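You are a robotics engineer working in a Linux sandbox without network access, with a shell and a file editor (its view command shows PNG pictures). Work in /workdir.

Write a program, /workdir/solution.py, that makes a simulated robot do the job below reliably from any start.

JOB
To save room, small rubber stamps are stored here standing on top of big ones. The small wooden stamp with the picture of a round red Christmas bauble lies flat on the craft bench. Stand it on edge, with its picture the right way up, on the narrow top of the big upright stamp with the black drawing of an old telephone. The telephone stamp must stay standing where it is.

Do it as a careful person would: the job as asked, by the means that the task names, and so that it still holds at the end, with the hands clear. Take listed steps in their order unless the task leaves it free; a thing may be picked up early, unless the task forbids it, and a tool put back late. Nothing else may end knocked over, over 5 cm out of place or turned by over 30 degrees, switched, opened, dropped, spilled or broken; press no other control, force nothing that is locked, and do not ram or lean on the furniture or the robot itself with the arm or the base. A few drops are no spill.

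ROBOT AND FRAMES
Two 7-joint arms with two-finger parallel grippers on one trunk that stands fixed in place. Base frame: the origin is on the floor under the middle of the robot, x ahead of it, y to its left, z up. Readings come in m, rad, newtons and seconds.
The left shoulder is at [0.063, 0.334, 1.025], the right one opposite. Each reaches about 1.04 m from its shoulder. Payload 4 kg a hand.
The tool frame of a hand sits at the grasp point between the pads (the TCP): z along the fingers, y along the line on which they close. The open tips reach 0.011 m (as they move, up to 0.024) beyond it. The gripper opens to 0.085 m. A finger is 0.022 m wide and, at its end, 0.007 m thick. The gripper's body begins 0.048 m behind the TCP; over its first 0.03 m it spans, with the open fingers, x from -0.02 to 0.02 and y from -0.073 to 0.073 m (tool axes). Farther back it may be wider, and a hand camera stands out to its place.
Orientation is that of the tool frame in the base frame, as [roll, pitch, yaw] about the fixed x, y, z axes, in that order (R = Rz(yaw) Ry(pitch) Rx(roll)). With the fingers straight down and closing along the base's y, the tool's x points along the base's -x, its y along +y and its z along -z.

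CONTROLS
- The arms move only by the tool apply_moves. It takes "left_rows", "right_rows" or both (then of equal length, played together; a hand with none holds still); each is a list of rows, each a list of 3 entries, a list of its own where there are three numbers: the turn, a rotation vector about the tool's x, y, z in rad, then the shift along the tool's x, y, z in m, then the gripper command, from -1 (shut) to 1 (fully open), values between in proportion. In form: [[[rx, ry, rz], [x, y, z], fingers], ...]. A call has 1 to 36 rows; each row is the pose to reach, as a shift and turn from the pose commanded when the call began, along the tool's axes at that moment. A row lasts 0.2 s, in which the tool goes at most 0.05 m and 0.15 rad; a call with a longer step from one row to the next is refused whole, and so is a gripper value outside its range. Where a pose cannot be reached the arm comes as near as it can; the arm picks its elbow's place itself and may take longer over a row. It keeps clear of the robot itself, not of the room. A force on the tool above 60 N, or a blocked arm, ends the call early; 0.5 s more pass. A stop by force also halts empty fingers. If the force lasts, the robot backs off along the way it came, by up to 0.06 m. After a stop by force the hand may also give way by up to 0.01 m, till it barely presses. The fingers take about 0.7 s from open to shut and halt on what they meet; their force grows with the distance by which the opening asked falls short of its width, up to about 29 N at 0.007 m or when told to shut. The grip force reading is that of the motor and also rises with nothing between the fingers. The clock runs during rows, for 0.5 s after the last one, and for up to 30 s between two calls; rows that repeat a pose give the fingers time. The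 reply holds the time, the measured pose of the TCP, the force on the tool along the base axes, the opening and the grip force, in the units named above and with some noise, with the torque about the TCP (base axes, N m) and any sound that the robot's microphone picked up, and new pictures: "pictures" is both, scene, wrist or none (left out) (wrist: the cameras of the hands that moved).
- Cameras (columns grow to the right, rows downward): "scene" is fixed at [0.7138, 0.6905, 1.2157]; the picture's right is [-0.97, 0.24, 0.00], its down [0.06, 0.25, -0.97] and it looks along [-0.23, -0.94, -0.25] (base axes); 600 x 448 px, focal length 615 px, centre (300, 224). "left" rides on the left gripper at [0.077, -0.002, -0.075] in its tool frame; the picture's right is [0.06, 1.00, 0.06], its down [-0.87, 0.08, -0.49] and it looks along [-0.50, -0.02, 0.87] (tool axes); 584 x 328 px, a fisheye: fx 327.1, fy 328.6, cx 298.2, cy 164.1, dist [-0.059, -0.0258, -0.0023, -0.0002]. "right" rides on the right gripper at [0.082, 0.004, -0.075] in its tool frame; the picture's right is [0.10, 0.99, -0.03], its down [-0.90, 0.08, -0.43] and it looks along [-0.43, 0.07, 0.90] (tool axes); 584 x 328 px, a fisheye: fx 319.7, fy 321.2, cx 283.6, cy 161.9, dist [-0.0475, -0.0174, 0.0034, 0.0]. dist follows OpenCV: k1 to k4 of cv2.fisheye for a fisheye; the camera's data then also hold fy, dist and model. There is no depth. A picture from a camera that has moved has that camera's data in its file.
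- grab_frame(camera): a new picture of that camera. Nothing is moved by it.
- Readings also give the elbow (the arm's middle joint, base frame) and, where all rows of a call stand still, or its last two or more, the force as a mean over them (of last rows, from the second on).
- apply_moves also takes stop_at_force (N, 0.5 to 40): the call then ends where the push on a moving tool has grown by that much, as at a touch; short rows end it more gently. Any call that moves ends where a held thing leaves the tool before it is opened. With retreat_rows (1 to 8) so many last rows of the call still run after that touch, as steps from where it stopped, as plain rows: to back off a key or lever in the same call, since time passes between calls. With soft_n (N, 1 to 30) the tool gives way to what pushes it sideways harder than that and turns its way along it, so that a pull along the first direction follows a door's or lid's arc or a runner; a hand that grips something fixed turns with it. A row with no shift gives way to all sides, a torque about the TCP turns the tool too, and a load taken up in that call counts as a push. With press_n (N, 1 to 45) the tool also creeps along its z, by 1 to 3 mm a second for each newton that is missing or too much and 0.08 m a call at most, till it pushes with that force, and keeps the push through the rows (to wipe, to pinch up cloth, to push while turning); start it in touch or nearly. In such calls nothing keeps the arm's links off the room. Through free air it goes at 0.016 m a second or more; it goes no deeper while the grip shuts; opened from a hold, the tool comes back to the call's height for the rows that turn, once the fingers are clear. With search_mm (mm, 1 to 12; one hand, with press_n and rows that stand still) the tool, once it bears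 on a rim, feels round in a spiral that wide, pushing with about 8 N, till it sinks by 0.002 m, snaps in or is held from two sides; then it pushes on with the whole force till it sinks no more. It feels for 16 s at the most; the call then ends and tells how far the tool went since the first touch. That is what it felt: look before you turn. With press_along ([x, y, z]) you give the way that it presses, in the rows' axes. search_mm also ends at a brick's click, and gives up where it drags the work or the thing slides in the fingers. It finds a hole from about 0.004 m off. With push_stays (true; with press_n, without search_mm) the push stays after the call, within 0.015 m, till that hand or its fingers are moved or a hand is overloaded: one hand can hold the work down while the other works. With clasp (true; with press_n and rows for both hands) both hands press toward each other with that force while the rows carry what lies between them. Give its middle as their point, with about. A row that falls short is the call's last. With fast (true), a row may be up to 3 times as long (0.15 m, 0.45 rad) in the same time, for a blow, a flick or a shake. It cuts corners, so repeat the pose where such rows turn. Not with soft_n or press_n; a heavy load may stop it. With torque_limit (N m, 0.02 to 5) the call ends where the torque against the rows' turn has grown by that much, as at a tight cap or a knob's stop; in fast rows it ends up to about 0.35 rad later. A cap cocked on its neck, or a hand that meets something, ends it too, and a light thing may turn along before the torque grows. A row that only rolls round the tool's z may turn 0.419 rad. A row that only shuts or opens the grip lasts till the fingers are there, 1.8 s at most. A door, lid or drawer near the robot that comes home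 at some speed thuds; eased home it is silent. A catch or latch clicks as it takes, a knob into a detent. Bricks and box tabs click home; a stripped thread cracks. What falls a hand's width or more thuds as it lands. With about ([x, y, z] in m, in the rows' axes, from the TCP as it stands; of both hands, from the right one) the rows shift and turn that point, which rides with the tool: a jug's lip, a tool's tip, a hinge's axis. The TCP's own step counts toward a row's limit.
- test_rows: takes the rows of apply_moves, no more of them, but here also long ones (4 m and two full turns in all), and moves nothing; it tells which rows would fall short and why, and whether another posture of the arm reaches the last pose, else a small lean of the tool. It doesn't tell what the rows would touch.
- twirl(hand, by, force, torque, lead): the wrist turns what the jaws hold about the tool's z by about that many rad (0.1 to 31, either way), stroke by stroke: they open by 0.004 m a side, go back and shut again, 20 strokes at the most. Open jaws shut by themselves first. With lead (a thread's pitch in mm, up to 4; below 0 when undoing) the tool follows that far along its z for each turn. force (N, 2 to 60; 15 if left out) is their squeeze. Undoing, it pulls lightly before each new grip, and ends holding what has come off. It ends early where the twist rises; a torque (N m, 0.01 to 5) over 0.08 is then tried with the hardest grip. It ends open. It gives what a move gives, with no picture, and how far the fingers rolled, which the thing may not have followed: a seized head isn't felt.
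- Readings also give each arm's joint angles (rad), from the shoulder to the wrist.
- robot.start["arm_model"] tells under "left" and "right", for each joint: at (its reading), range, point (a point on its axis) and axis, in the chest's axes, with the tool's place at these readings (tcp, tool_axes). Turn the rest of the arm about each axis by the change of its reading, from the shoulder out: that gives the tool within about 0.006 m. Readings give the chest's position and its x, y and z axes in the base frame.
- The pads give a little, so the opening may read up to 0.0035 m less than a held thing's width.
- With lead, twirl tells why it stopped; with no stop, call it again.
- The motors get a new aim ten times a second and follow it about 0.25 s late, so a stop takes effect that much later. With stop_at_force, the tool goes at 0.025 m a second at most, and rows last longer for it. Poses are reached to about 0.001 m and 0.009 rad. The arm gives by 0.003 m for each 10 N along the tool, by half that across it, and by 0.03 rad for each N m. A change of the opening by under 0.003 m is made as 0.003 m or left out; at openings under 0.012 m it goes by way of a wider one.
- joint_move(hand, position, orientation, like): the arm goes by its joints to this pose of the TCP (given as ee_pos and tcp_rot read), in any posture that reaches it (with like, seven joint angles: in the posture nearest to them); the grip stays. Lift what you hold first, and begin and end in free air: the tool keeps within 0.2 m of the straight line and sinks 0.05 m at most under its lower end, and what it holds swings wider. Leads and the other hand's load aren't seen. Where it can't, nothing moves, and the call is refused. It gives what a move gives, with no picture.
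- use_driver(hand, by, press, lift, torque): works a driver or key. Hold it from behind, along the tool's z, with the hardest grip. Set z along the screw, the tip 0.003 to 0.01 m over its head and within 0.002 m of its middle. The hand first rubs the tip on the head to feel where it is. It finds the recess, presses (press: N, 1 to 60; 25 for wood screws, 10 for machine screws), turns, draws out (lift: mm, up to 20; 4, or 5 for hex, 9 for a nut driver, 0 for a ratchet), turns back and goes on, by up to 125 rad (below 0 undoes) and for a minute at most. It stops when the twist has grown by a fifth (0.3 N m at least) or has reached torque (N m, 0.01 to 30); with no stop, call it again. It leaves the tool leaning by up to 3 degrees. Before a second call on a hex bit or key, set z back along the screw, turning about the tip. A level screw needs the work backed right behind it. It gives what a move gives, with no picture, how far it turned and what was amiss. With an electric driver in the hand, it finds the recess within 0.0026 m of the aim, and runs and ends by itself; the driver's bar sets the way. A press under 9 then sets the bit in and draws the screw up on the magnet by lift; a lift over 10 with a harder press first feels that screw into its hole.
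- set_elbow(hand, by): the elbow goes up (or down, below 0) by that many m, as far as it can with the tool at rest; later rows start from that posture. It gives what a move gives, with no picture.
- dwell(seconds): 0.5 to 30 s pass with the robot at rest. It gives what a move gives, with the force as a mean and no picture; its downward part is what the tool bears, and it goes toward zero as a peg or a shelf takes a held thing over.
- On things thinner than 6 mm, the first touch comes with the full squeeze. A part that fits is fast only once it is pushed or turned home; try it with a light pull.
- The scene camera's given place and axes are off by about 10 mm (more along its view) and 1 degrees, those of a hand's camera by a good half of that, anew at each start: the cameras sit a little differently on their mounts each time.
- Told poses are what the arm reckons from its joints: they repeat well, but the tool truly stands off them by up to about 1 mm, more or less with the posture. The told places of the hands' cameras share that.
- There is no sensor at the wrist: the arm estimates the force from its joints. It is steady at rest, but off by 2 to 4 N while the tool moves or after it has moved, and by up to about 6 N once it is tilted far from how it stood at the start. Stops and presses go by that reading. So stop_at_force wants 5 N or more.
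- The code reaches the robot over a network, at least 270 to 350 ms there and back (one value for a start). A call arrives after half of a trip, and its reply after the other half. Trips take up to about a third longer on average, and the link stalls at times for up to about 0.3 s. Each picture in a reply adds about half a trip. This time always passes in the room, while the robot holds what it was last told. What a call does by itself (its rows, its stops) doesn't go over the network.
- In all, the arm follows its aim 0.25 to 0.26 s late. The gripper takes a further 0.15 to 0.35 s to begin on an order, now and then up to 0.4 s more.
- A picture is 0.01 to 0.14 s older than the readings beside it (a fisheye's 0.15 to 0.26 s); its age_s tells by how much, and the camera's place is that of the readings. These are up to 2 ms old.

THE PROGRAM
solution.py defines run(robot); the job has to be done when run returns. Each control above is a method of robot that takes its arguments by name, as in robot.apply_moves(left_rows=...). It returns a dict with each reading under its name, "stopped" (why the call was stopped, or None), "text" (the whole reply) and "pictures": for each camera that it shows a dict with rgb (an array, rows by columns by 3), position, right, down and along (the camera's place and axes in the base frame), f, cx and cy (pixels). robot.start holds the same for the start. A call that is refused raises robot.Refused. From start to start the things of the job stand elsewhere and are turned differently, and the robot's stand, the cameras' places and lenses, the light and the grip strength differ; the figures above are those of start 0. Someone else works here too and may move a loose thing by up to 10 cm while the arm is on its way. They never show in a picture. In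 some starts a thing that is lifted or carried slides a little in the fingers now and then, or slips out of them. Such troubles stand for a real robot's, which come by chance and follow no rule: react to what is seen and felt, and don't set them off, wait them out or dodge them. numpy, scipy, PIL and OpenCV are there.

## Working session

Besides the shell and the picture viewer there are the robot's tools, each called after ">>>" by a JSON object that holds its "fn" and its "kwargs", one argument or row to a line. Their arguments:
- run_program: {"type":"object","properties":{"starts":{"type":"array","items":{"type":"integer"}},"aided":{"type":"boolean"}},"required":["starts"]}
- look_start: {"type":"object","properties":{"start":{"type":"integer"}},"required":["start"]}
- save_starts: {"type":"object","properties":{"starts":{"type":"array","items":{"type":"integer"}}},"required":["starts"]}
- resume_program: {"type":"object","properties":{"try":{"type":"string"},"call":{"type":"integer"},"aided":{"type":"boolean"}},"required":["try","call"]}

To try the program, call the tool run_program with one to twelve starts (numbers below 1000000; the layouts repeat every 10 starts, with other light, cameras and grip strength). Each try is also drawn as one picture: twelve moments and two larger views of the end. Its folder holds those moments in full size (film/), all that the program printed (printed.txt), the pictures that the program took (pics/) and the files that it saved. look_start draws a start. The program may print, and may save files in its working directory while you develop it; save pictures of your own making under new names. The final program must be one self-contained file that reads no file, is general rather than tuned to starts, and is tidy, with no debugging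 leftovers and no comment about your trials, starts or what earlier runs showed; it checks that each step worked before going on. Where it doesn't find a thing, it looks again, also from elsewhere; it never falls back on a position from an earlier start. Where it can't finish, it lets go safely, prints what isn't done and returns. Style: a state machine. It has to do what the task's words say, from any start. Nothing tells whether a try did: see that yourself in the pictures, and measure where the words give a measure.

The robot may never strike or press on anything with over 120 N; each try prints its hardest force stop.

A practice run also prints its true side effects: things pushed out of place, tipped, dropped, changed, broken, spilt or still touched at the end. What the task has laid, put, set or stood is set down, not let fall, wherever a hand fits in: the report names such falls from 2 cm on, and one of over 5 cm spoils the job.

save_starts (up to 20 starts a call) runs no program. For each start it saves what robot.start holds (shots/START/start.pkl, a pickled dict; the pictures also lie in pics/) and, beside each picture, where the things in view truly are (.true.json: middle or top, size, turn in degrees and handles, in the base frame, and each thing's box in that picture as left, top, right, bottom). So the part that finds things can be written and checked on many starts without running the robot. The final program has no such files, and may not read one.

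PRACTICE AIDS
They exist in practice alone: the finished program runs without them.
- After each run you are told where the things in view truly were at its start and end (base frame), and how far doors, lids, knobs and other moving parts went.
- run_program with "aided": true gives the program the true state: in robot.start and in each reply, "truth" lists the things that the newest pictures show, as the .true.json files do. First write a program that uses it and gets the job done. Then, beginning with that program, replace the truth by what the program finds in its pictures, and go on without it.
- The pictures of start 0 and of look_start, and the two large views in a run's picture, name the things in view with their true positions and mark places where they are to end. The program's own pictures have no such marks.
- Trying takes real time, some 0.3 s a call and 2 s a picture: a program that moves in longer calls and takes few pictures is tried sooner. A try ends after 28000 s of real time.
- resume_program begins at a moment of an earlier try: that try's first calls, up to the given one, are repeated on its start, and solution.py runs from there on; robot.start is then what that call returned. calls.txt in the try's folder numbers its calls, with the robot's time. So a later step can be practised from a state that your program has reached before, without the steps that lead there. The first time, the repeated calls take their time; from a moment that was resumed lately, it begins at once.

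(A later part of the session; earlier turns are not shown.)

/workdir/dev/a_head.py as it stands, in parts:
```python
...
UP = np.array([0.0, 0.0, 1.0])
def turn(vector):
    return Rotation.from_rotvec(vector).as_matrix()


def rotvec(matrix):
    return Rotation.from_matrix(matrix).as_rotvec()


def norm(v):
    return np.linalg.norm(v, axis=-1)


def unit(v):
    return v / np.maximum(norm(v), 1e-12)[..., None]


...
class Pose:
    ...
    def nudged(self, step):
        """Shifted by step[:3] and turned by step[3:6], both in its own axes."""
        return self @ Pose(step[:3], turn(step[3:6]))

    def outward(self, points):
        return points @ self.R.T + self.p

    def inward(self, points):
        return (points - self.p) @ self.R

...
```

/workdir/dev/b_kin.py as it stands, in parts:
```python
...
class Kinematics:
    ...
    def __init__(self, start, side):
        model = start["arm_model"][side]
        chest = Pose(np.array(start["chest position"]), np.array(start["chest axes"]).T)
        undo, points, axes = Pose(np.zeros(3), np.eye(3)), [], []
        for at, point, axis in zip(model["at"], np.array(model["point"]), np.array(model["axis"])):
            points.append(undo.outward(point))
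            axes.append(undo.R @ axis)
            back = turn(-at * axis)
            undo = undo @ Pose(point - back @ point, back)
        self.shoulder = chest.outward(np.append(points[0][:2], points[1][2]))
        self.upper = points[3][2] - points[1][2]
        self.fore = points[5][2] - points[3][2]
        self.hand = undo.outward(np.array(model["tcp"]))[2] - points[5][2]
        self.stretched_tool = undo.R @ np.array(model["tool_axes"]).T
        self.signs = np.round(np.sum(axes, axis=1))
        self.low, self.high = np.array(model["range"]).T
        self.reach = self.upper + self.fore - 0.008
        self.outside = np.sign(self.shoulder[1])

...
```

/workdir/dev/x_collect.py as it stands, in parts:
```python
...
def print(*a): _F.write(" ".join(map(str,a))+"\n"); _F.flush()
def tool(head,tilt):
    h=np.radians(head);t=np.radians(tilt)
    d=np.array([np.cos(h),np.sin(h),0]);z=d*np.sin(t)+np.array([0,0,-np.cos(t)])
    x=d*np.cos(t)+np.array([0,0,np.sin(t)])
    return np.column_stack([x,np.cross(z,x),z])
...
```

>>> {"fn": "run_program", "kwargs": {
  "starts": [0,2,3,4,5,6,7,9],
  "aided": true
}}

```text
start 0: the program ran to its end; ended at 77 s after 20 calls; force stops 0; side effects: none; picture: runs/004_start0/film.png
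truly, at the start (base frame, m): bauble stamp middle [0.754, -0.077, 0.875], turned -80.0 degrees; telephone stamp middle [0.718, 0.132, 0.906], turned 31.0 degrees
truly, at the end (base frame, m): bauble stamp middle [0.754, -0.077, 0.875], turned -80.0 degrees; telephone stamp middle [0.718, 0.132, 0.906], turned 31.0 degrees; lamp head middle [0.709, -0.739, 1.056], turned to 0.0 degrees (shut -80.0, open 20.0)
truly, parts that move: lamp head turns from -80 (shut) to 20 (open) degrees: 0 at the start, 0 to 0 on the way, 0 at the end

start 2: the program ran to its end; ended at 68 s after 20 calls; force stops 0; side effects: none; picture: runs/004_start2/film.png
truly, at the start (base frame, m): bauble stamp middle [0.797, -0.199, 0.873], turned -94.0 degrees; telephone stamp middle [0.745, 0.109, 0.904], turned -180.0 degrees
truly, at the end (base frame, m): bauble stamp middle [0.797, -0.199, 0.873], turned -94.0 degrees; telephone stamp middle [0.745, 0.109, 0.904], turned -180.0 degrees; lamp head middle [0.664, -0.857, 1.054], turned to 0.0 degrees (shut -80.0, open 20.0)
truly, parts that move: lamp head turns from -80 (shut) to 20 (open) degrees: 0 at the start, 0 to 0 on the way, 0 at the end

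start 3: the program ran to its end; ended at 77 s after 20 calls; force stops 0; side effects: none; picture: runs/004_start3/film.png
truly, at the start (base frame, m): bauble stamp middle [0.809, -0.065, 0.866], turned -96.0 degrees; telephone stamp middle [0.711, 0.159, 0.897], turned -45.0 degrees
truly, at the end (base frame, m): bauble stamp middle [0.809, -0.065, 0.866], turned -96.0 degrees; telephone stamp middle [0.711, 0.159, 0.897], turned -45.0 degrees; lamp head middle [0.8, -0.725, 1.048], turned to 0.0 degrees (shut -80.0, open 20.0)
truly, parts that move: lamp head turns from -80 (shut) to 20 (open) degrees: 0 at the start, 0 to 0 on the way, 0 at the end

start 4: the program ran to its end; ended at 70 s after 20 calls; force stops 0; side effects: stamp telephone tipped; stamp telephone was pushed out of place; picture: runs/004_start4/film.png
truly, at the start (base frame, m): bauble stamp middle [0.823, -0.082, 0.873], turned -103.0 degrees; telephone stamp middle [0.726, 0.212, 0.904], turned 167.0 degrees
truly, at the end (base frame, m): bauble stamp middle [0.823, -0.082, 0.873], turned -103.0 degrees; telephone stamp middle [0.72, 0.274, 0.873], turned -175.0 degrees; lamp head middle [0.745, -0.75, 1.054], turned to 0.0 degrees (shut -80.0, open 20.0)
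truly, parts that move: lamp head turns from -80 (shut) to 20 (open) degrees: 0 at the start, 0 to 0 on the way, 0 at the end

start 5: the program ran to its end; ended at 78 s after 20 calls; force stops 0; side effects: none; picture: runs/004_start5/film.png
truly, at the start (base frame, m): bauble stamp middle [0.825, -0.123, 0.868], turned -77.0 degrees; telephone stamp middle [0.775, 0.151, 0.899], turned -8.0 degrees
truly, at the end (base frame, m): bauble stamp middle [0.825, -0.123, 0.868], turned -77.0 degrees; telephone stamp middle [0.775, 0.151, 0.899], turned -8.0 degrees; lamp head middle [0.766, -0.784, 1.05], turned to 0.0 degrees (shut -80.0, open 20.0)
truly, parts that move: lamp head turns from -80 (shut) to 20 (open) degrees: 0 at the start, 0 to 0 on the way, 0 at the end

start 6: the program ran to its end; ended at 77 s after 20 calls; force stops 0; side effects: none; picture: runs/004_start6/film.png
truly, at the start (base frame, m): bauble stamp middle [0.726, -0.206, 0.878], turned -110.0 degrees; telephone stamp middle [0.639, 0.079, 0.909], turned -50.0 degrees
truly, at the end (base frame, m): bauble stamp middle [0.726, -0.206, 0.878], turned -110.0 degrees; telephone stamp middle [0.639, 0.079, 0.909], turned -50.0 degrees; lamp head middle [0.588, -0.853, 1.06], turned to 0.0 degrees (shut -80.0, open 20.0)
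truly, parts that move: lamp head turns from -80 (shut) to 20 (open) degrees: 0 at the start, 0 to 0 on the way, 0 at the end

start 7: the program ran to its end; ended at 77 s after 20 calls; force stops 0; side effects: none; picture: runs/004_start7/film.png
truly, at the start (base frame, m): bauble stamp middle [0.814, -0.038, 0.882], turned -77.0 degrees; telephone stamp middle [0.785, 0.161, 0.912], turned 79.0 degrees
truly, at the end (base frame, m): bauble stamp middle [0.814, -0.038, 0.882], turned -77.0 degrees; telephone stamp middle [0.785, 0.161, 0.912], turned 79.0 degrees; lamp head middle [0.774, -0.712, 1.063], turned to 0.0 degrees (shut -80.0, open 20.0)
truly, parts that move: lamp head turns from -80 (shut) to 20 (open) degrees: 0 at the start, 0 to 0 on the way, 0 at the end

start 9: the program ran to its end; ended at 74 s after 20 calls; force stops 0; side effects: none; picture: runs/004_start9/film.png
truly, at the start (base frame, m): bauble stamp middle [0.787, -0.221, 0.863], turned -103.0 degrees; telephone stamp middle [0.798, 0.022, 0.894], turned 34.0 degrees
truly, at the end (base frame, m): bauble stamp middle [0.787, -0.221, 0.863], turned -103.0 degrees; telephone stamp middle [0.798, 0.022, 0.894], turned 34.0 degrees
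```

```bash
cd /workdir; cut -c1-150 runs/004_start4/dev.txt | sed -n 4,16p; python3 -c "
import cv2
cv2.imwrite('m1.png',cv2.imread('runs/004_start4/film.png')[:600])"
```

```text
jm right [ 0.0002  0.0005 -0.0003] 0.005 [-0.098, 0.318, -0.677, 1.621, 0.888, 0.911, -1.206] None 11.8 []
survey right [ 0.0001 -0.0002  0.001 ] 0.008 [-0.113, 0.316, -0.684, 1.618, 0.869, 0.902, -1.182] None 13.2 []
survey right [ 0.0004  0.     -0.0001] 0.009 [0.108, 0.756, -0.874, 0.724, 0.714, 1.407, -0.309] None 15.8 []
survey right [-0.0009 -0.0005  0.0002] 0.004 [-0.574, 0.963, -1.44, 1.471, 0.644, 0.597, 0.375] None 18.8 []
tel right [-0.0004 -0.0001  0.0002] 0.002 [-0.131, 1.269, -1.403, 1.14, 0.721, 0.583, 0.593] None 21.5 []
tel right [ 0.0005  0.0003 -0.0002] 0.003 [0.44, 0.934, -0.763, 0.782, 0.771, 0.995, -0.319] None 24.3 []
tel right [-0.0002  0.0002  0.    ] 0.003 [1.199, 0.883, 0.361, 1.171, 0.951, 0.679, -1.618] None 27.0 []
bau right [-0.0002 -0.0011  0.    ] 0.003 [1.019, 0.789, 0.553, 1.447, 0.972, 0.571, -1.768] None 30.0 []
bau right [ 0.0004  0.0006 -0.0005] 0.002 [-0.012, 0.789, -0.686, 1.175, 0.744, 0.764, -0.456] None 32.8 []
bau right [-0.0004  0.0005  0.0003] 0.004 [-0.66, 1.215, -1.408, 1.401, 0.745, 0.485, 0.515] None 35.5 []
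  like [-2.11  0.16 -1.73  1.63 -0.01  1.13  0.41] 0.01
jm right [ 0.      0.0002 -0.0001] 0.001 [-1.937, 0.141, -1.504, 1.602, -0.054, 1.136, 0.475] None 39.9 []
  like [-0.15  0.31 -0.74  1.64  0.9   0.92 -1.22] 0.04
```

View /workdir/m1.png

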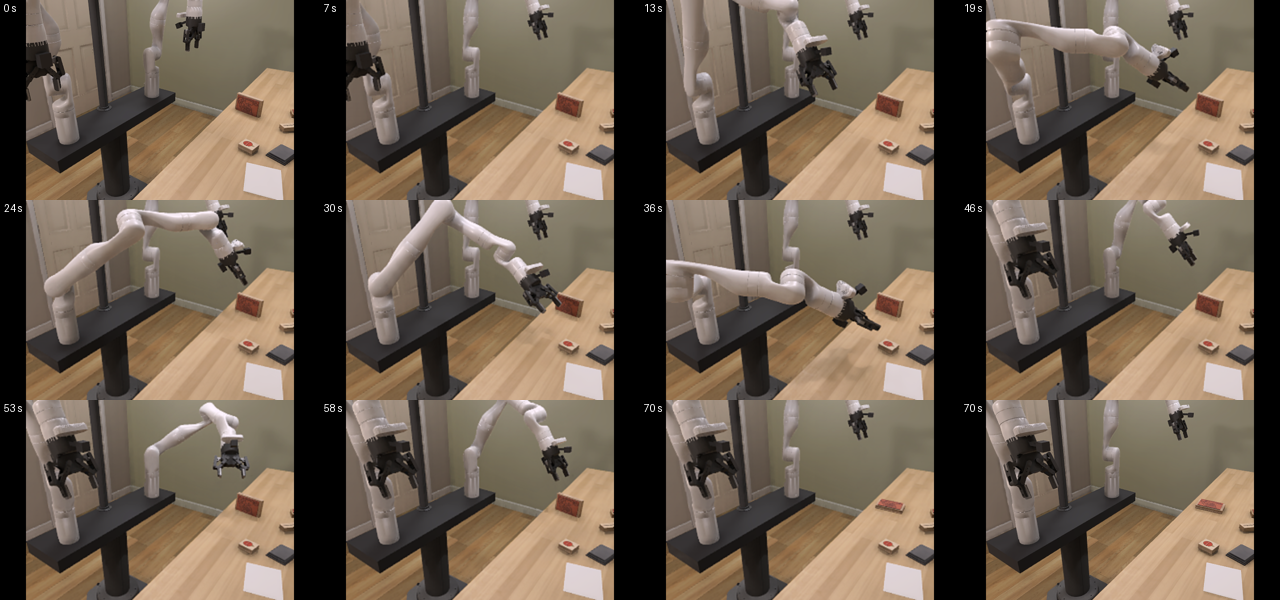

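```bash
cd /workdir; tail -4 runs/004_start4/dev.txt|cut -c1-150; python3 -c "
import pickle
s,log=pickle.load(open('runs/004_start4/log.pkl','rb'))
for tag,h,r in log[-2:]: print(r['t'],r[h+'_ee_pos'],[t for t in r['truth'] if 'tele' in t['name']])"
```

```text
tel left [ 0.0002 -0.0005 -0.0006] 0.004 [-0.262, 0.463, -0.646, 1.592, 0.555, 0.611, -0.438] None 58.1 []
tel left [0.     0.0001 0.0001] 0.003 [1.124, 0.62, 0.688, 1.85, 1.23, 0.538, -2.107] None 61.2 []
  like [-2.1   0.16 -1.73  1.63 -0.01  1.13  0.4 ] 0.01
jm left [ 0.      0.0003 -0.0001] 0.002 [-1.925, 0.136, -1.485, 1.6, -0.063, 1.138, 0.482] None 70.1 []
58.1 [0.6717, 0.2212, 1.0329] [{'name': 'telephone stamp', 'centre': [0.726, 0.212, 0.904], 'size': [0.127, 0.024, 0.086], 'yaw': 167.0, 'tilt': 0, 'foot_top_z': [0.861, 0.947]}]
61.2 [0.6463, 0.175, 1.0018] [{'name': 'telephone stamp', 'centre': [0.726, 0.212, 0.904], 'size': [0.127, 0.024, 0.086], 'yaw': 167.0, 'tilt': 0, 'foot_top_z': [0.861, 0.947]}]
```

```bash
cd /workdir/dev; cat > c_cam.py <<'EOF'
from b_kin import *  #DEV


# ---------------------------------------------------------------------------------------------
# Cameras
# ---------------------------------------------------------------------------------------------

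class View:
    """One picture; mount is the camera's shared correction (shift and turn in its own axes)."""

    def __init__(self, picture, mount, tool=None, opening=0.085):
        self.rgb = np.asarray(picture["rgb"], np.float32)
        axes = np.array([picture["right"], picture["down"], picture["along"]], float).T
        self.told = Pose(np.array(picture["position"], float), turn(rotvec(axes)))
        self.focal = np.array([picture["f"], picture.get("fy", picture["f"])], float)
        self.centre = np.array([picture["cx"], picture["cy"]], float) - 0.5
        self.dist = np.array(picture["dist"], float) if picture.get("model") == "fisheye" else None
        self.mount, self.tool = mount, tool
        self.size = np.array(self.rgb.shape[1::-1])
        self.usable = self._usable_pixels(opening)

    @property
    def pose(self):
        return self.told.nudged(self.mount)

    def _bent(self, angle):
        return angle * np.polyval(np.append(self.dist[::-1], 1.0), angle ** 2)

    def project(self, points):
        local = self.pose.inward(points)
        aside = np.maximum(norm(local[..., :2]), 1e-9)
        angle = np.arctan2(aside, local[..., 2])
        radius = np.tan(angle) if self.dist is None else self._bent(angle)
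        radius = np.where(angle < 1.25, radius, 10.0)
        return local[..., :2] * (radius / aside)[..., None] * self.focal + self.centre

    def local_rays(self, pixels):
        flat = (np.asarray(pixels, float) - self.centre) / self.focal
        radius = np.maximum(norm(flat), 1e-9)
        angle = np.arctan(radius)
        if self.dist is not None:
            for _ in range(12):
                angle = np.minimum(angle + radius - self._bent(angle), 1.4)
        return np.concatenate([flat * (np.sin(angle) / radius)[..., None], np.cos(angle)[..., None]], axis=-1)

    def rays(self, pixels):
        return self.local_rays(pixels) @ self.pose.R.T

    def at_height(self, pixels, z):
        rays, eye = self.rays(pixels), self.pose.p
        return eye + rays * ((z - eye[2]) / np.minimum(rays[..., 2:], -1e-3))

    def sample(self, points, image=None):
        """The image's values where a 2-d array of points falls, and whether each point is in plain view."""
        pixels = self.project(points).astype(np.float32)
        values = cv2.remap(self.rgb if image is None else image, pixels, None, cv2.INTER_LINEAR,
                           borderMode=cv2.BORDER_REPLICATE)
        return values, cv2.remap(self.usable, pixels, None, cv2.INTER_NEAREST) > 0

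    def _usable_pixels(self, opening):
        """Leaves out the lens's dark rim and the hand's own fingers."""
        usable = np.ones(self.rgb.shape[:2], np.uint8)
        if self.tool is not None:
            rows, columns = np.indices(usable.shape)
            usable[norm((np.stack([columns, rows], axis=-1) - self.centre) / self.focal) > 0.9] = 0
            dark = (cv2.blur(self.rgb.max(axis=2), (3, 3)) < 60).astype(np.uint8)
            labels = cv2.connectedComponents(cv2.morphologyEx(dark, cv2.MORPH_OPEN, np.ones((5, 5))))[1]
            usable[np.isin(labels, labels[-1][labels[-1] > 0])] = 0
            for side in (-1, 1):
                corners = [(x, side * (opening / 2 + y), tip_reach(opening) + z)
                           for x in (-0.012, 0.012) for y in (0.0, 0.014) for z in (0.001, -0.036)]
                outline = cv2.convexHull(self.project(self.tool.outward(np.array(corners))).astype(np.int32))
                cv2.fillConvexPoly(usable, outline, 0)
        return cv2.erode(usable, np.ones((5, 5)), borderValue=0)


def tip_reach(opening):
    """How far the fingertips stand beyond the TCP."""
    return np.interp(opening, [0.0, 0.024, 0.052, 0.07, 0.085], [0.024, 0.0237, 0.0205, 0.0165, 0.011])


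class Grid:
    """A level raster over the work area: rows along x, columns along y."""

    def __init__(self, step, x=(0.4, 1.15), y=(-0.6, 0.6)):
        self.step, self.origin = step, np.array([x[0], y[0]])
        self.xy = np.stack(np.meshgrid(np.arange(*x, step), np.arange(*y, step), indexing="ij"), axis=-1)

    def points(self, z):
        return np.dstack([self.xy, np.full(self.xy.shape[:2], z)])

    def place(self, cells, z):
        return np.column_stack([self.origin + np.reshape(cells, (-1, 2)) * self.step, np.full(len(cells), z)])

    def read(self, raster, points):
        cells = np.round((points[..., :2] - self.origin) / self.step).astype(int)
        cells = np.clip(cells, 0, np.array(raster.shape[:2]) - 1)
        return raster[cells[..., 0], cells[..., 1]]


def matching_rays(views, z):
    """Corners seen in two views, found in their projections on a level plane: (i, j, rays in i, rays in j)."""
    grid, half, search = Grid(0.00125), 8, 26
    flat = []
    for view in views:
        grey, seen = view.sample(grid.points(z), view.rgb.mean(axis=2))
        seen &= unit(view.pose.p - grid.points(z))[..., 2] > 0.4
        inner = cv2.erode(seen.astype(np.uint8), np.ones((2 * half + 3,) * 2), borderValue=0)
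        rim = half + search
        inner[:rim] = inner[-rim - 1:] = inner[:, :rim] = inner[:, -rim - 1:] = 0
        flat.append((cv2.GaussianBlur(grey, (0, 0), 0.9), inner))
    pairs = []
    for i, (grey, inner) in enumerate(flat):
        for j in range(i + 1, len(flat)):
            other, other_inner = flat[j]
            corners = cv2.goodFeaturesToTrack(grey, 120, 0.001, 8, mask=inner & other_inner, blockSize=9)
            here, there = [], []
            for c, r in ([] if corners is None else corners[:, 0].astype(int)):
                fit = cv2.matchTemplate(other[r - rim:r + rim + 1, c - rim:c + rim + 1],
                                        grey[r - half:r + half + 1, c - half:c + half + 1], cv2.TM_CCOEFF_NORMED)
                a, b = np.unravel_index(fit.argmax(), fit.shape)
                if fit[a, b] < 0.85 or min(a, b) < 1 or max(a, b) >= 2 * search:
                    continue
                near = fit[a - 1:a + 2, b - 1:b + 2].astype(float)
                slope = np.array([near[2, 1] - near[0, 1], near[1, 2] - near[1, 0]]) / 2
                mixed = (near[2, 2] + near[0, 0] - near[2, 0] - near[0, 2]) / 4
                curve = -np.array([[near[:, 1] @ [1, -2, 1], mixed], [mixed, near[1] @ [1, -2, 1]]])
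                if np.linalg.eigvalsh(curve)[0] > 0.012 and other_inner[r + a - search, c + b - search]:
                    here.append((r, c))
                    there.append(np.array([r + a - search, c + b - search]) + np.linalg.solve(curve, slope))
            if here:
                pairs.append((i, j, views[i].local_rays(views[i].project(grid.place(here, z))),
                              views[j].local_rays(views[j].project(grid.place(there, z)))))
    return pairs


def crossings(poses, pairs):
    """For each pair of rays: the angle by which they miss each other, and where they come closest."""
    misses, points = [], []
    for i, j, rays_i, rays_j in pairs:
        a, b, base = rays_i @ poses[i].R.T, rays_j @ poses[j].R.T, poses[j].p - poses[i].p
        across = np.cross(a, b)
        far = np.sum(np.cross(base, b) * across, axis=1) / np.maximum(norm(across) ** 2, 1e-6)
        misses.append(across @ base / np.maximum(np.hypot(norm(np.cross(base, a)), norm(np.cross(base, b))), 1e-6))
        points.append(poses[i].p + a * far[:, None])
    return np.concatenate(misses), np.concatenate(points)


def calibrate(views, z):
    """Corrects the views' shared mount; returns the points seen twice."""
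    pairs = matching_rays(views, z)
    if sum(len(pair[2]) for pair in pairs) < 30:
        return np.zeros((0, 3))
    spread = np.concatenate([np.repeat([0.004, 0.007], 3)] + [np.repeat([0.0003, 0.0007], 3)] * len(views))

    def poses(x):
        return [view.told.nudged(x[:6]).nudged(own) for view, own in zip(views, x[6:].reshape(-1, 6))]

    def residuals(x, noise):
        miss = crossings(poses(x), pairs)[0] / noise
        return np.concatenate([0.5 * miss / np.sqrt(1 + miss ** 2 / 4), x / spread])

    x = np.append(views[0].mount, np.zeros(6 * len(views)))
    for noise in (0.006, 0.002, 0.0008):
        x = least_squares(residuals, x, x_scale=spread, args=(noise,), max_nfev=12).x
    views[0].mount[:] = x[:6]
    miss, points = crossings(poses(x), pairs)
    return points[np.abs(miss) < 0.0015]
EOF
cat > devlib.py <<'EOF'
import pickle,glob,time,sys
from c_cam import *
np.set_printoptions(precision=4,suppress=True,linewidth=200)
DATA=sorted(glob.glob('../runs/00[34]_*/log.pkl'),key=lambda s:int(s.split('start')[1].split('/')[0])%10)
def toolpose(r,h): return Pose(np.array(r[h+'_ee_pos']), Rotation.from_euler('xyz',r[h+'_tcp_rot']).as_matrix())
def load(f):
    s,log=pickle.load(open(f,'rb'));M={'left':np.zeros(6),'right':np.zeros(6)};V={'left':[],'right':[]};T={}
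    for tag,h,r in log:
        v=View(r['pictures'][h],M[h],toolpose(r,h));v.tag=tag;V[h].append(v)
        for t in r['truth']:T[t['name']]=t
    return s,V,T
def save(name,ims,cols,scale=1):
    ims=[np.clip(i,0,255).astype(np.uint8) for i in ims]; ims=[i if i.ndim==3 else np.dstack([i]*3) for i in ims]
    while len(ims)%cols: ims.append(ims[0]*0)
    m=np.vstack([np.hstack(ims[i:i+cols]) for i in range(0,len(ims),cols)])
    cv2.imwrite('/workdir/'+name,cv2.resize(m,None,fx=scale,fy=scale,interpolation=cv2.INTER_CUBIC if scale>1 else cv2.INTER_AREA)[...,::-1])
EOF
cat > t1.py <<'EOF'
from devlib import *
ims=[];MM={}
for f in DATA:
    s,V,T=load(f)
    for h in V:
        out=[]
        for n in (3,len(V[h])):
            t=time.time();P=calibrate(V[h][:n],.86);z=P[:,2]-T['bauble stamp']['foot_top_z'][0]
            zs=np.arange(-.03,.03,.0002);zz=zs[np.exp(-((z[:,None]-zs)/.001)**2/2).sum(0).argmax()]
            out+=[np.round(V[h][0].mount*1000,1),len(P),'dz %.1f'%(zz*1000),'%.1fs'%(time.time()-t)]
        print(f[12:19],h[0],*out);MM[f,h]=V[h][0].mount.copy()
        v=V[h][4];Z,Y=np.meshgrid(np.arange(.025,-.02,-.00025),np.arange(-.06,.06,.00025),indexing='ij')
        im=v.sample(v.tool.outward(np.dstack([Y*0+.011,Y,Z])))[0]
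        im[56]=im[:,70]=im[:,410]=(0,255,0); ims.append(np.hstack([im[:,:140],im[:,-140:]]))
save('m1.png',ims,4);pickle.dump(MM,open('mounts.pkl','wb'))
EOF
python3 t1.py
```

```text
start0/ l [-1.  -4.3 -1.7  9.5  2.2  2. ] 127 dz 22.8 0.5s [-2.9 -4.1 -5.4 13.9  2.9 -2.4] 702 dz 24.0 1.9s
start0/ r [ 1.   1.6  1.2 -2.   6.9 -4.7] 113 dz 22.4 0.4s [ 3.4  0.2 -1.  -4.   7.3 -0.5] 1437 dz 24.4 5.4s
start1/ l [  4.4 -10.2  -0.3   4.5   4.1  -1. ] 156 dz 24.2 0.4s [ 4.7 -9.8 -0.4  5.9  5.7  0.3] 713 dz 24.4 1.7s
start1/ r [ 0.5  2.7  1.  -0.3 -1.5 -2.4] 181 dz 20.6 0.4s [ 1.4  2.3  0.2 -1.  -0.5  1.6] 1606 dz 23.8 4.9s
start2/ l [-1.5 -2.5  3.2 -1.5 -8.1 -1.6] 93 dz 25.0 0.5s [-0.3 -2.1  4.7  0.4 -6.8  2.2] 548 dz 23.4 1.9s
start2/ r [ 1.3  3.   3.9 -1.5 -5.   1.4] 84 dz 24.2 0.5s [-0.2  4.9  7.4 -1.7 -6.3 -2.3] 1001 dz 23.8 5.1s
start3/ l [-1.1 -2.8  3.5  0.3 -4.   6.9] 99 dz 23.0 0.5s [-2.  -3.6  1.7  1.4 -3.6  5. ] 564 dz 22.8 1.8s
start3/ r [-0.7  0.8  2.5 -2.5  4.2 -6.9] 55 dz 2.8 0.5s [-1.7  1.1  4.5 -3.2  3.3 -8.5] 1037 dz 24.2 5.3s
start4/ l [ -1.3   0.7   5.1   4.8 -14.7   2.2] 71 dz 24.4 0.5s [ -1.6   0.1   4.    7.3 -14.1   3.5] 351 dz 23.6 2.3s
start4/ r [-4.1 -3.5  4.7 -2.2 -3.9 -0.8] 42 dz 25.8 0.5s [-4.9 -4.6  7.2 -4.3 -5.9 -6.2] 609 dz 23.8 5.8s
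start5/ l [ -2.1   0.9 -12.1   3.3   4.5  -2.3] 117 dz 23.0 0.6s [ -1.3   0.9 -13.    6.6   7.6   5.2] 652 dz 23.6 2.2s
start5/ r [ 4.  -3.8  2.2 -2.7 -7.2 -3.8] 96 dz 20.4 0.5s [ 5.7 -5.2  0.2 -3.5 -7.4 -0.6] 1516 dz 23.6 5.8s
start6/ l [ 2.1  2.   1.5 -2.8  4.7  0.1] 130 dz 26.0 0.5s [3.1 3.3 2.7 1.  6.7 4.5] 589 dz 25.0 1.9s
start6/ r [ 2.6  0.3 -0.7 -2.1 -4.4 -5. ] 183 dz 22.4 0.4s [ 3.9 -1.4 -3.2 -3.1 -3.5 -1.5] 1442 dz 24.2 5.1s
start7/ l [-3.5 -2.9  7.1  1.6  1.  -3.2] 80 dz 24.2 0.5s [-2.3 -2.4  9.1  1.7  1.6 -0.3] 621 dz 24.0 2.0s
start7/ r [ 0.3  1.9 -3.4  3.4 -2.3  4.3] 129 dz 22.0 0.5s [ 2.   0.6 -6.5  3.8 -1.4  8.2] 1473 dz 23.0 5.2s
start18 l [ 1.6 -1.8 -3.2 -4.2 -0.4 11.9] 151 dz 21.8 0.5s [ 0.9 -0.2 -4.3 -3.6 -1.5  6.9] 785 dz 24.4 2.4s
start18 r [ -2.5  -5.1   3.3   9.  -17.7  -3.5] 128 dz 11.4 0.5s [ -1.2  -6.    2.5   7.3 -19.   -3.4] 1669 dz 22.4 5.4s
start9/ l [-0.2 -2.5  1.7 -2.3 -6.7  6.2] 96 dz 21.8 0.5s [-1.9 -1.7  1.3 -1.7 -6.7  2. ] 698 dz 22.8 1.8s
start9/ r [ 0.9 -0.7  7.1  1.4 -2.9  4.1] 131 dz 22.4 0.5s [ 2.4 -2.4  5.3 -0.4 -3.3  7.2] 1729 dz 24.2 5.1s
```

View /workdir/m1.png

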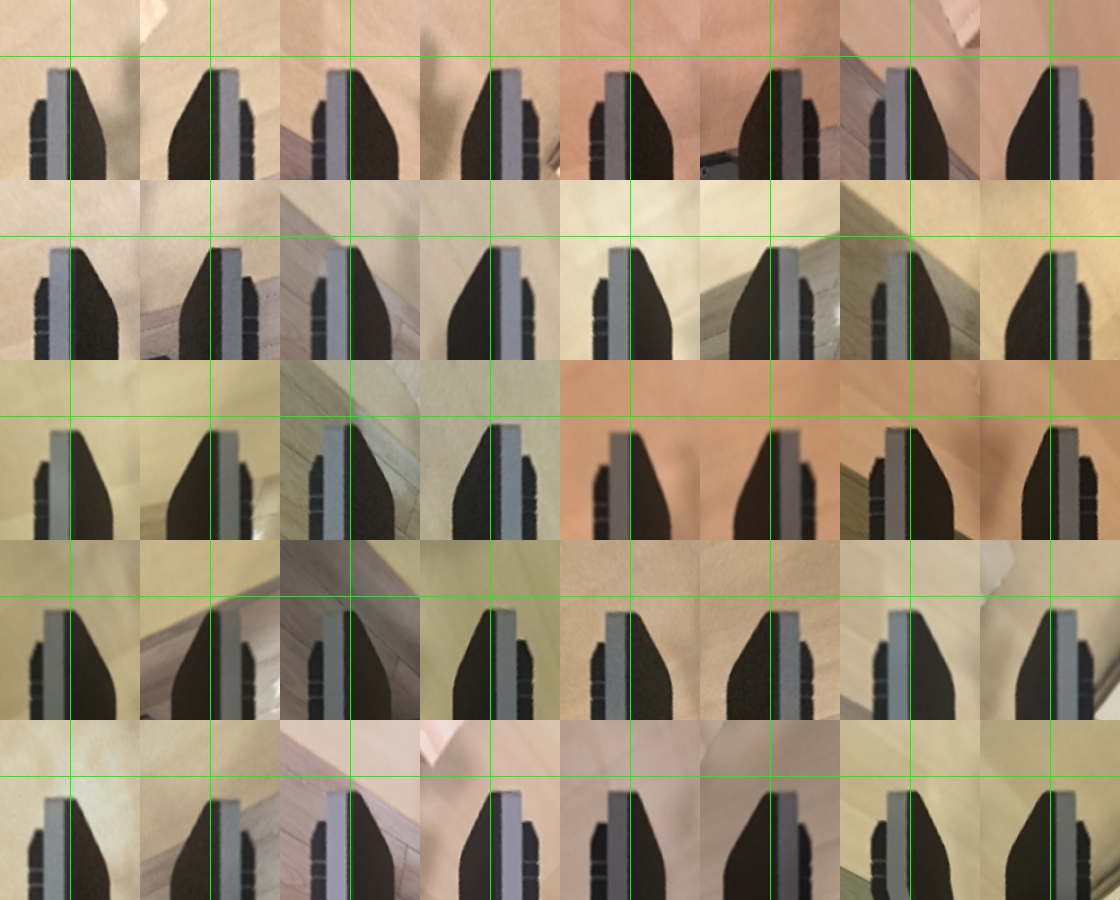

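```bash
cd /workdir/dev; cat >> devlib.py <<'EOF'
def loadc(f):
    s,V,T=load(f);MM=pickle.load(open('mounts.pkl','rb'))
    for h in V: V[h][0].mount[:]=MM[f,h]
    return s,V,T
def truepose(t):
    return Pose(np.array(t['centre']),turn(UP*np.radians(t['yaw']))@turn([-np.radians(t['tilt']),0,0]))
EOF
cat > t2.py <<'EOF'
from devlib import *
acc=[]
Z,X=np.meshgrid(np.arange(.035,-.035,-.0001),np.arange(-.035,.035,.0001),indexing='ij')
for f in DATA:
    s,V,T=loadc(f);P=truepose(T['bauble stamp'])
    for v in V['right'][6:]:
        acc.append(v.sample(P.outward(np.dstack([X,X*0-.012,Z])))[0])
ref=np.mean(acc,0)
for it in range(2):
    out=[];Ws=[]
    for a in acc:
        W=np.eye(2,3,dtype=np.float32);m=((abs(X)<.024)&(abs(Z)<.026)).astype(np.uint8)
        _,W=cv2.findTransformECC(cv2.GaussianBlur(ref[...,1],(0,0),4),cv2.GaussianBlur(a[...,1],(0,0),4),W,cv2.MOTION_AFFINE,(3,60,1e-6),m,5)
        out.append(cv2.warpAffine(a,W,(700,700),flags=cv2.WARP_INVERSE_MAP|cv2.INTER_LINEAR));Ws.append([*(W@[350,350,1]-350)/10,W[0,0],W[1,1]])
    ref=np.mean(out,0)
print(np.array(Ws).reshape(10,12).round(3));np.save('front.npy',ref)
g=ref.copy();g[::50,::2]=g[::2,::50]=(0,0,255)
s,V,T=loadc(DATA[0]);P=truepose(T['telephone stamp'])
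Xs,Ys=np.meshgrid(np.arange(-.07,.07,.0002)[:700],np.arange(-.02,.02,.0002),indexing='ij')
tops=[]
for v in V['right'][3:6]+V['left'][3:5]:
    im=v.sample(P.outward(np.dstack([Xs,Ys,Xs*0+.043])))[0];im[::25,::3]=im[::3,::25]=(0,0,255);tops.append(im)
save('m1.png',[np.hstack([g]+tops)],1)
EOF
python3 t2.py
```

```text
[[ 0.12  -0.348  0.999  0.999 -0.513 -0.182  1.001  1.004 -0.733 -0.287  1.004  1.003]
 [-0.16  -0.546  1.001  1.003 -0.12  -0.548  0.999  1.001 -0.11  -0.449  1.     1.005]
 [-0.804 -0.644  0.996  1.    -0.755 -0.335  0.998  0.999 -0.508 -0.318  0.999  0.997]
 [ 0.309  0.248  0.991  1.001  0.556  0.307  0.991  0.996  0.531 -0.305  0.993  1.   ]
 [ 0.096 -0.363  1.004  1.003  0.037 -0.344  0.998  0.999  0.017 -0.477  1.003  1.003]
 [-0.54   0.088  1.001  1.004 -0.305  0.217  0.999  1.    -0.996  0.062  1.004  1.002]
 [-0.063  0.19   1.007  1.007  0.212  0.282  1.006  1.005 -0.389  0.775  1.005  1.007]
 [ 0.412  0.514  0.992  0.997  0.503  0.353  0.992  0.995  0.924  0.512  0.994  0.996]
 [ 2.574  0.117  0.997  0.999  2.701 -0.494  1.004  1.005  1.927  0.105  1.     1.004]
 [-1.069  0.398  1.002  1.004 -0.473  0.63   1.003  1.002 -0.877  0.647  1.005  1.003]]
```

View /workdir/m1.png

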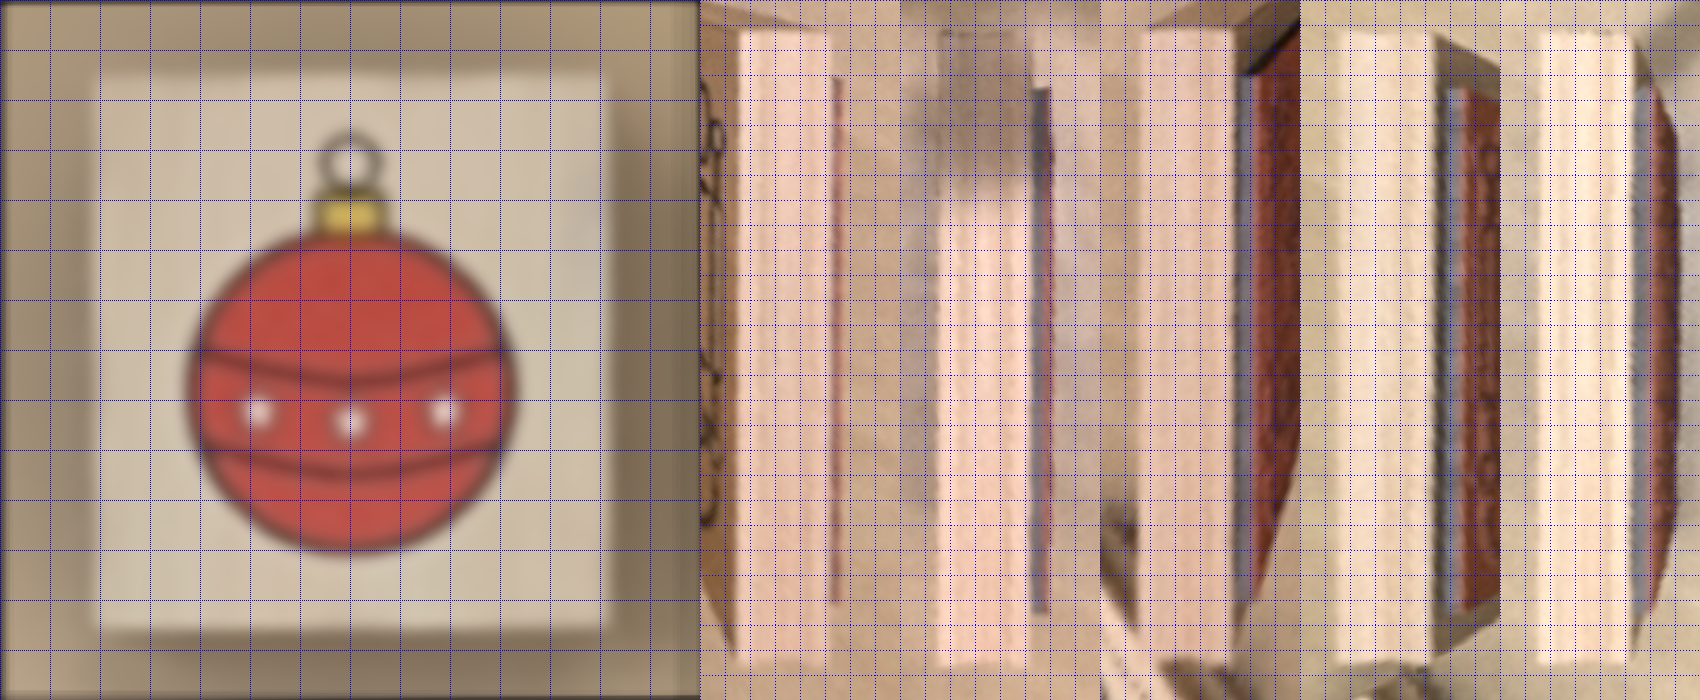

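```bash
cd /workdir/dev; cat > d_bench.py <<'EOF'
from c_cam import *  #DEV


# ---------------------------------------------------------------------------------------------
# The bench
# ---------------------------------------------------------------------------------------------

def smooth(image, sigma):
    return cv2.GaussianBlur(image, (0, 0), sigma)


def log_colour(view):
    return np.log(view.rgb + 25)


def bench_height(views, guess, span):
    """The level at which the wood grain of all views coincides, or None."""
    grid = Grid(0.004, x=(0.5, 0.95), y=(-0.45, 0.45))
    grains = []
    for view in views:
        grey = log_colour(view).mean(axis=2)
        grain = smooth(grey, 1.2) - smooth(grey, 4.0)
        grains.append(grain / np.sqrt(smooth(grain ** 2, 6.0) + 1e-6))

    def agreement(z):
        values, seen = map(np.array, zip(*(view.sample(grid.points(z), g) for view, g in zip(views, grains))))
        values, count = values * seen, seen.sum(axis=0)
        return (values.sum(axis=0) ** 2 - (values ** 2).sum(axis=0)).sum() / ((count * (count - 1)).sum() + 3000)

    best = max(guess + np.arange(-span, span, 0.003), key=agreement)
    best = max(best + np.arange(-0.003, 0.003, 0.0003), key=agreement)
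    print("bench", best, agreement(best))  #DEV
    return best if agreement(best) > 0.06 else None


class Bench:
    """Height of the bench top and a map of where it is bare."""

    def __init__(self, views, z):
        self.z = z
        self.grid = Grid(0.002)
        points = self.grid.points(z)
        layers = []
        for view in views:
            colour, seen = view.sample(points, smooth(log_colour(view), 0.8))
            layers.append((colour, seen & (unit(view.pose.p - points)[..., 2] > 0.35)))
        middle = sum(seen for _, seen in layers) >= max(2, len(views) // 2)
        plain, looks = 0, 0
        for colour, seen in layers:
            if (seen & middle).sum() < 500:
                continue
            grey = colour.mean(axis=2)
            bright = seen & middle & (grey >= np.percentile(grey[seen & middle], 35))
            off = colour - np.median(colour[bright], axis=0)
            shade = off.mean(axis=2)
            slope = np.hypot(*np.gradient(smooth(grey, 0.8)))
            marked = (norm(off - shade[..., None]) > 0.16) | (np.abs(shade + 0.05) > 0.36) | (slope > 0.035)
            marked = cv2.morphologyEx((marked & seen).astype(np.uint8), cv2.MORPH_CLOSE, np.ones((9, 9))) > 0
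            plain, looks = plain + (seen & ~marked), looks + seen
        self.bare = (plain > 0) & (plain >= 0.4 * looks)
EOF
cat > t3.py <<'EOF'
from devlib import *
from d_bench import *
ims=[]
for f in DATA:
    s,V,T=load(f);z0=T['bauble stamp']['foot_top_z'][0];print(f,z0);t=time.time()
    bench_height(V['right'][:3],.85,.15);print(time.time()-t)
    s,V,T=loadc(f);z=bench_height(V['right'][:6],z0,.02);bench_height(V['left'][:6],z0,.02)
    vs=V['right'][:3]+V['left'][:3];B=Bench(vs,z)
    a,b=map(np.array,zip(*[v.sample(B.grid.points(z)) for v in vs]))
    im=(a*b[...,None]).sum(0)/(b.sum(0)[...,None]+1e-6);im[~B.bare]*=(.5,.6,1.3);ims.append(im[::-1,::-1])
save('m1.png',ims,3,.9)
EOF
python3 t3.py | tr '\n' ' ' | sed 's/\.\.\/runs/\n/g' | sed -E 's/([0-9]\.[0-9]{4})[0-9]+/\1/g'
```

```text
/004_start0/log.pkl 0.863 bench 0.8680 0.1726 0.7375 bench 0.864 0.3202 bench 0.8628 0.3320 
/003_start1/log.pkl 0.85 bench 0.8461 0.3250 0.6572 bench 0.851 0.3541 bench 0.8519 0.3748 
/004_start2/log.pkl 0.861 bench 0.8587 0.2928 0.6750 bench 0.8608 0.3396 bench 0.8613 0.3887 
/004_start3/log.pkl 0.854 bench 0.8575 0.2514 0.7272 bench 0.8543 0.3766 bench 0.852 0.4219 
/004_start4/log.pkl 0.861 bench 0.8566 0.1491 0.6805 bench 0.8608 0.3145 bench 0.8617 0.4161 
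/004_start5/log.pkl 0.856 bench 0.8575 0.3587 0.6436 bench 0.8558 0.3558 bench 0.8585 0.4299 
/004_start6/log.pkl 0.866 bench 0.8668 0.3300 0.6596 bench 0.867 0.4154 bench 0.8673 0.4281 
/004_start7/log.pkl 0.87 bench 0.8662 0.3892 0.7433 bench 0.8698 0.3576 bench 0.8707 0.3373 
/003_start18/log.pkl 0.851 bench 0.8770 0.1040 0.7244 bench 0.8505 0.4044 bench 0.8505 0.3630 
/004_start9/log.pkl 0.851 bench 0.8482 0.3127 0.7045 bench 0.8517 0.3909 bench 0.8505 0.3998 
```

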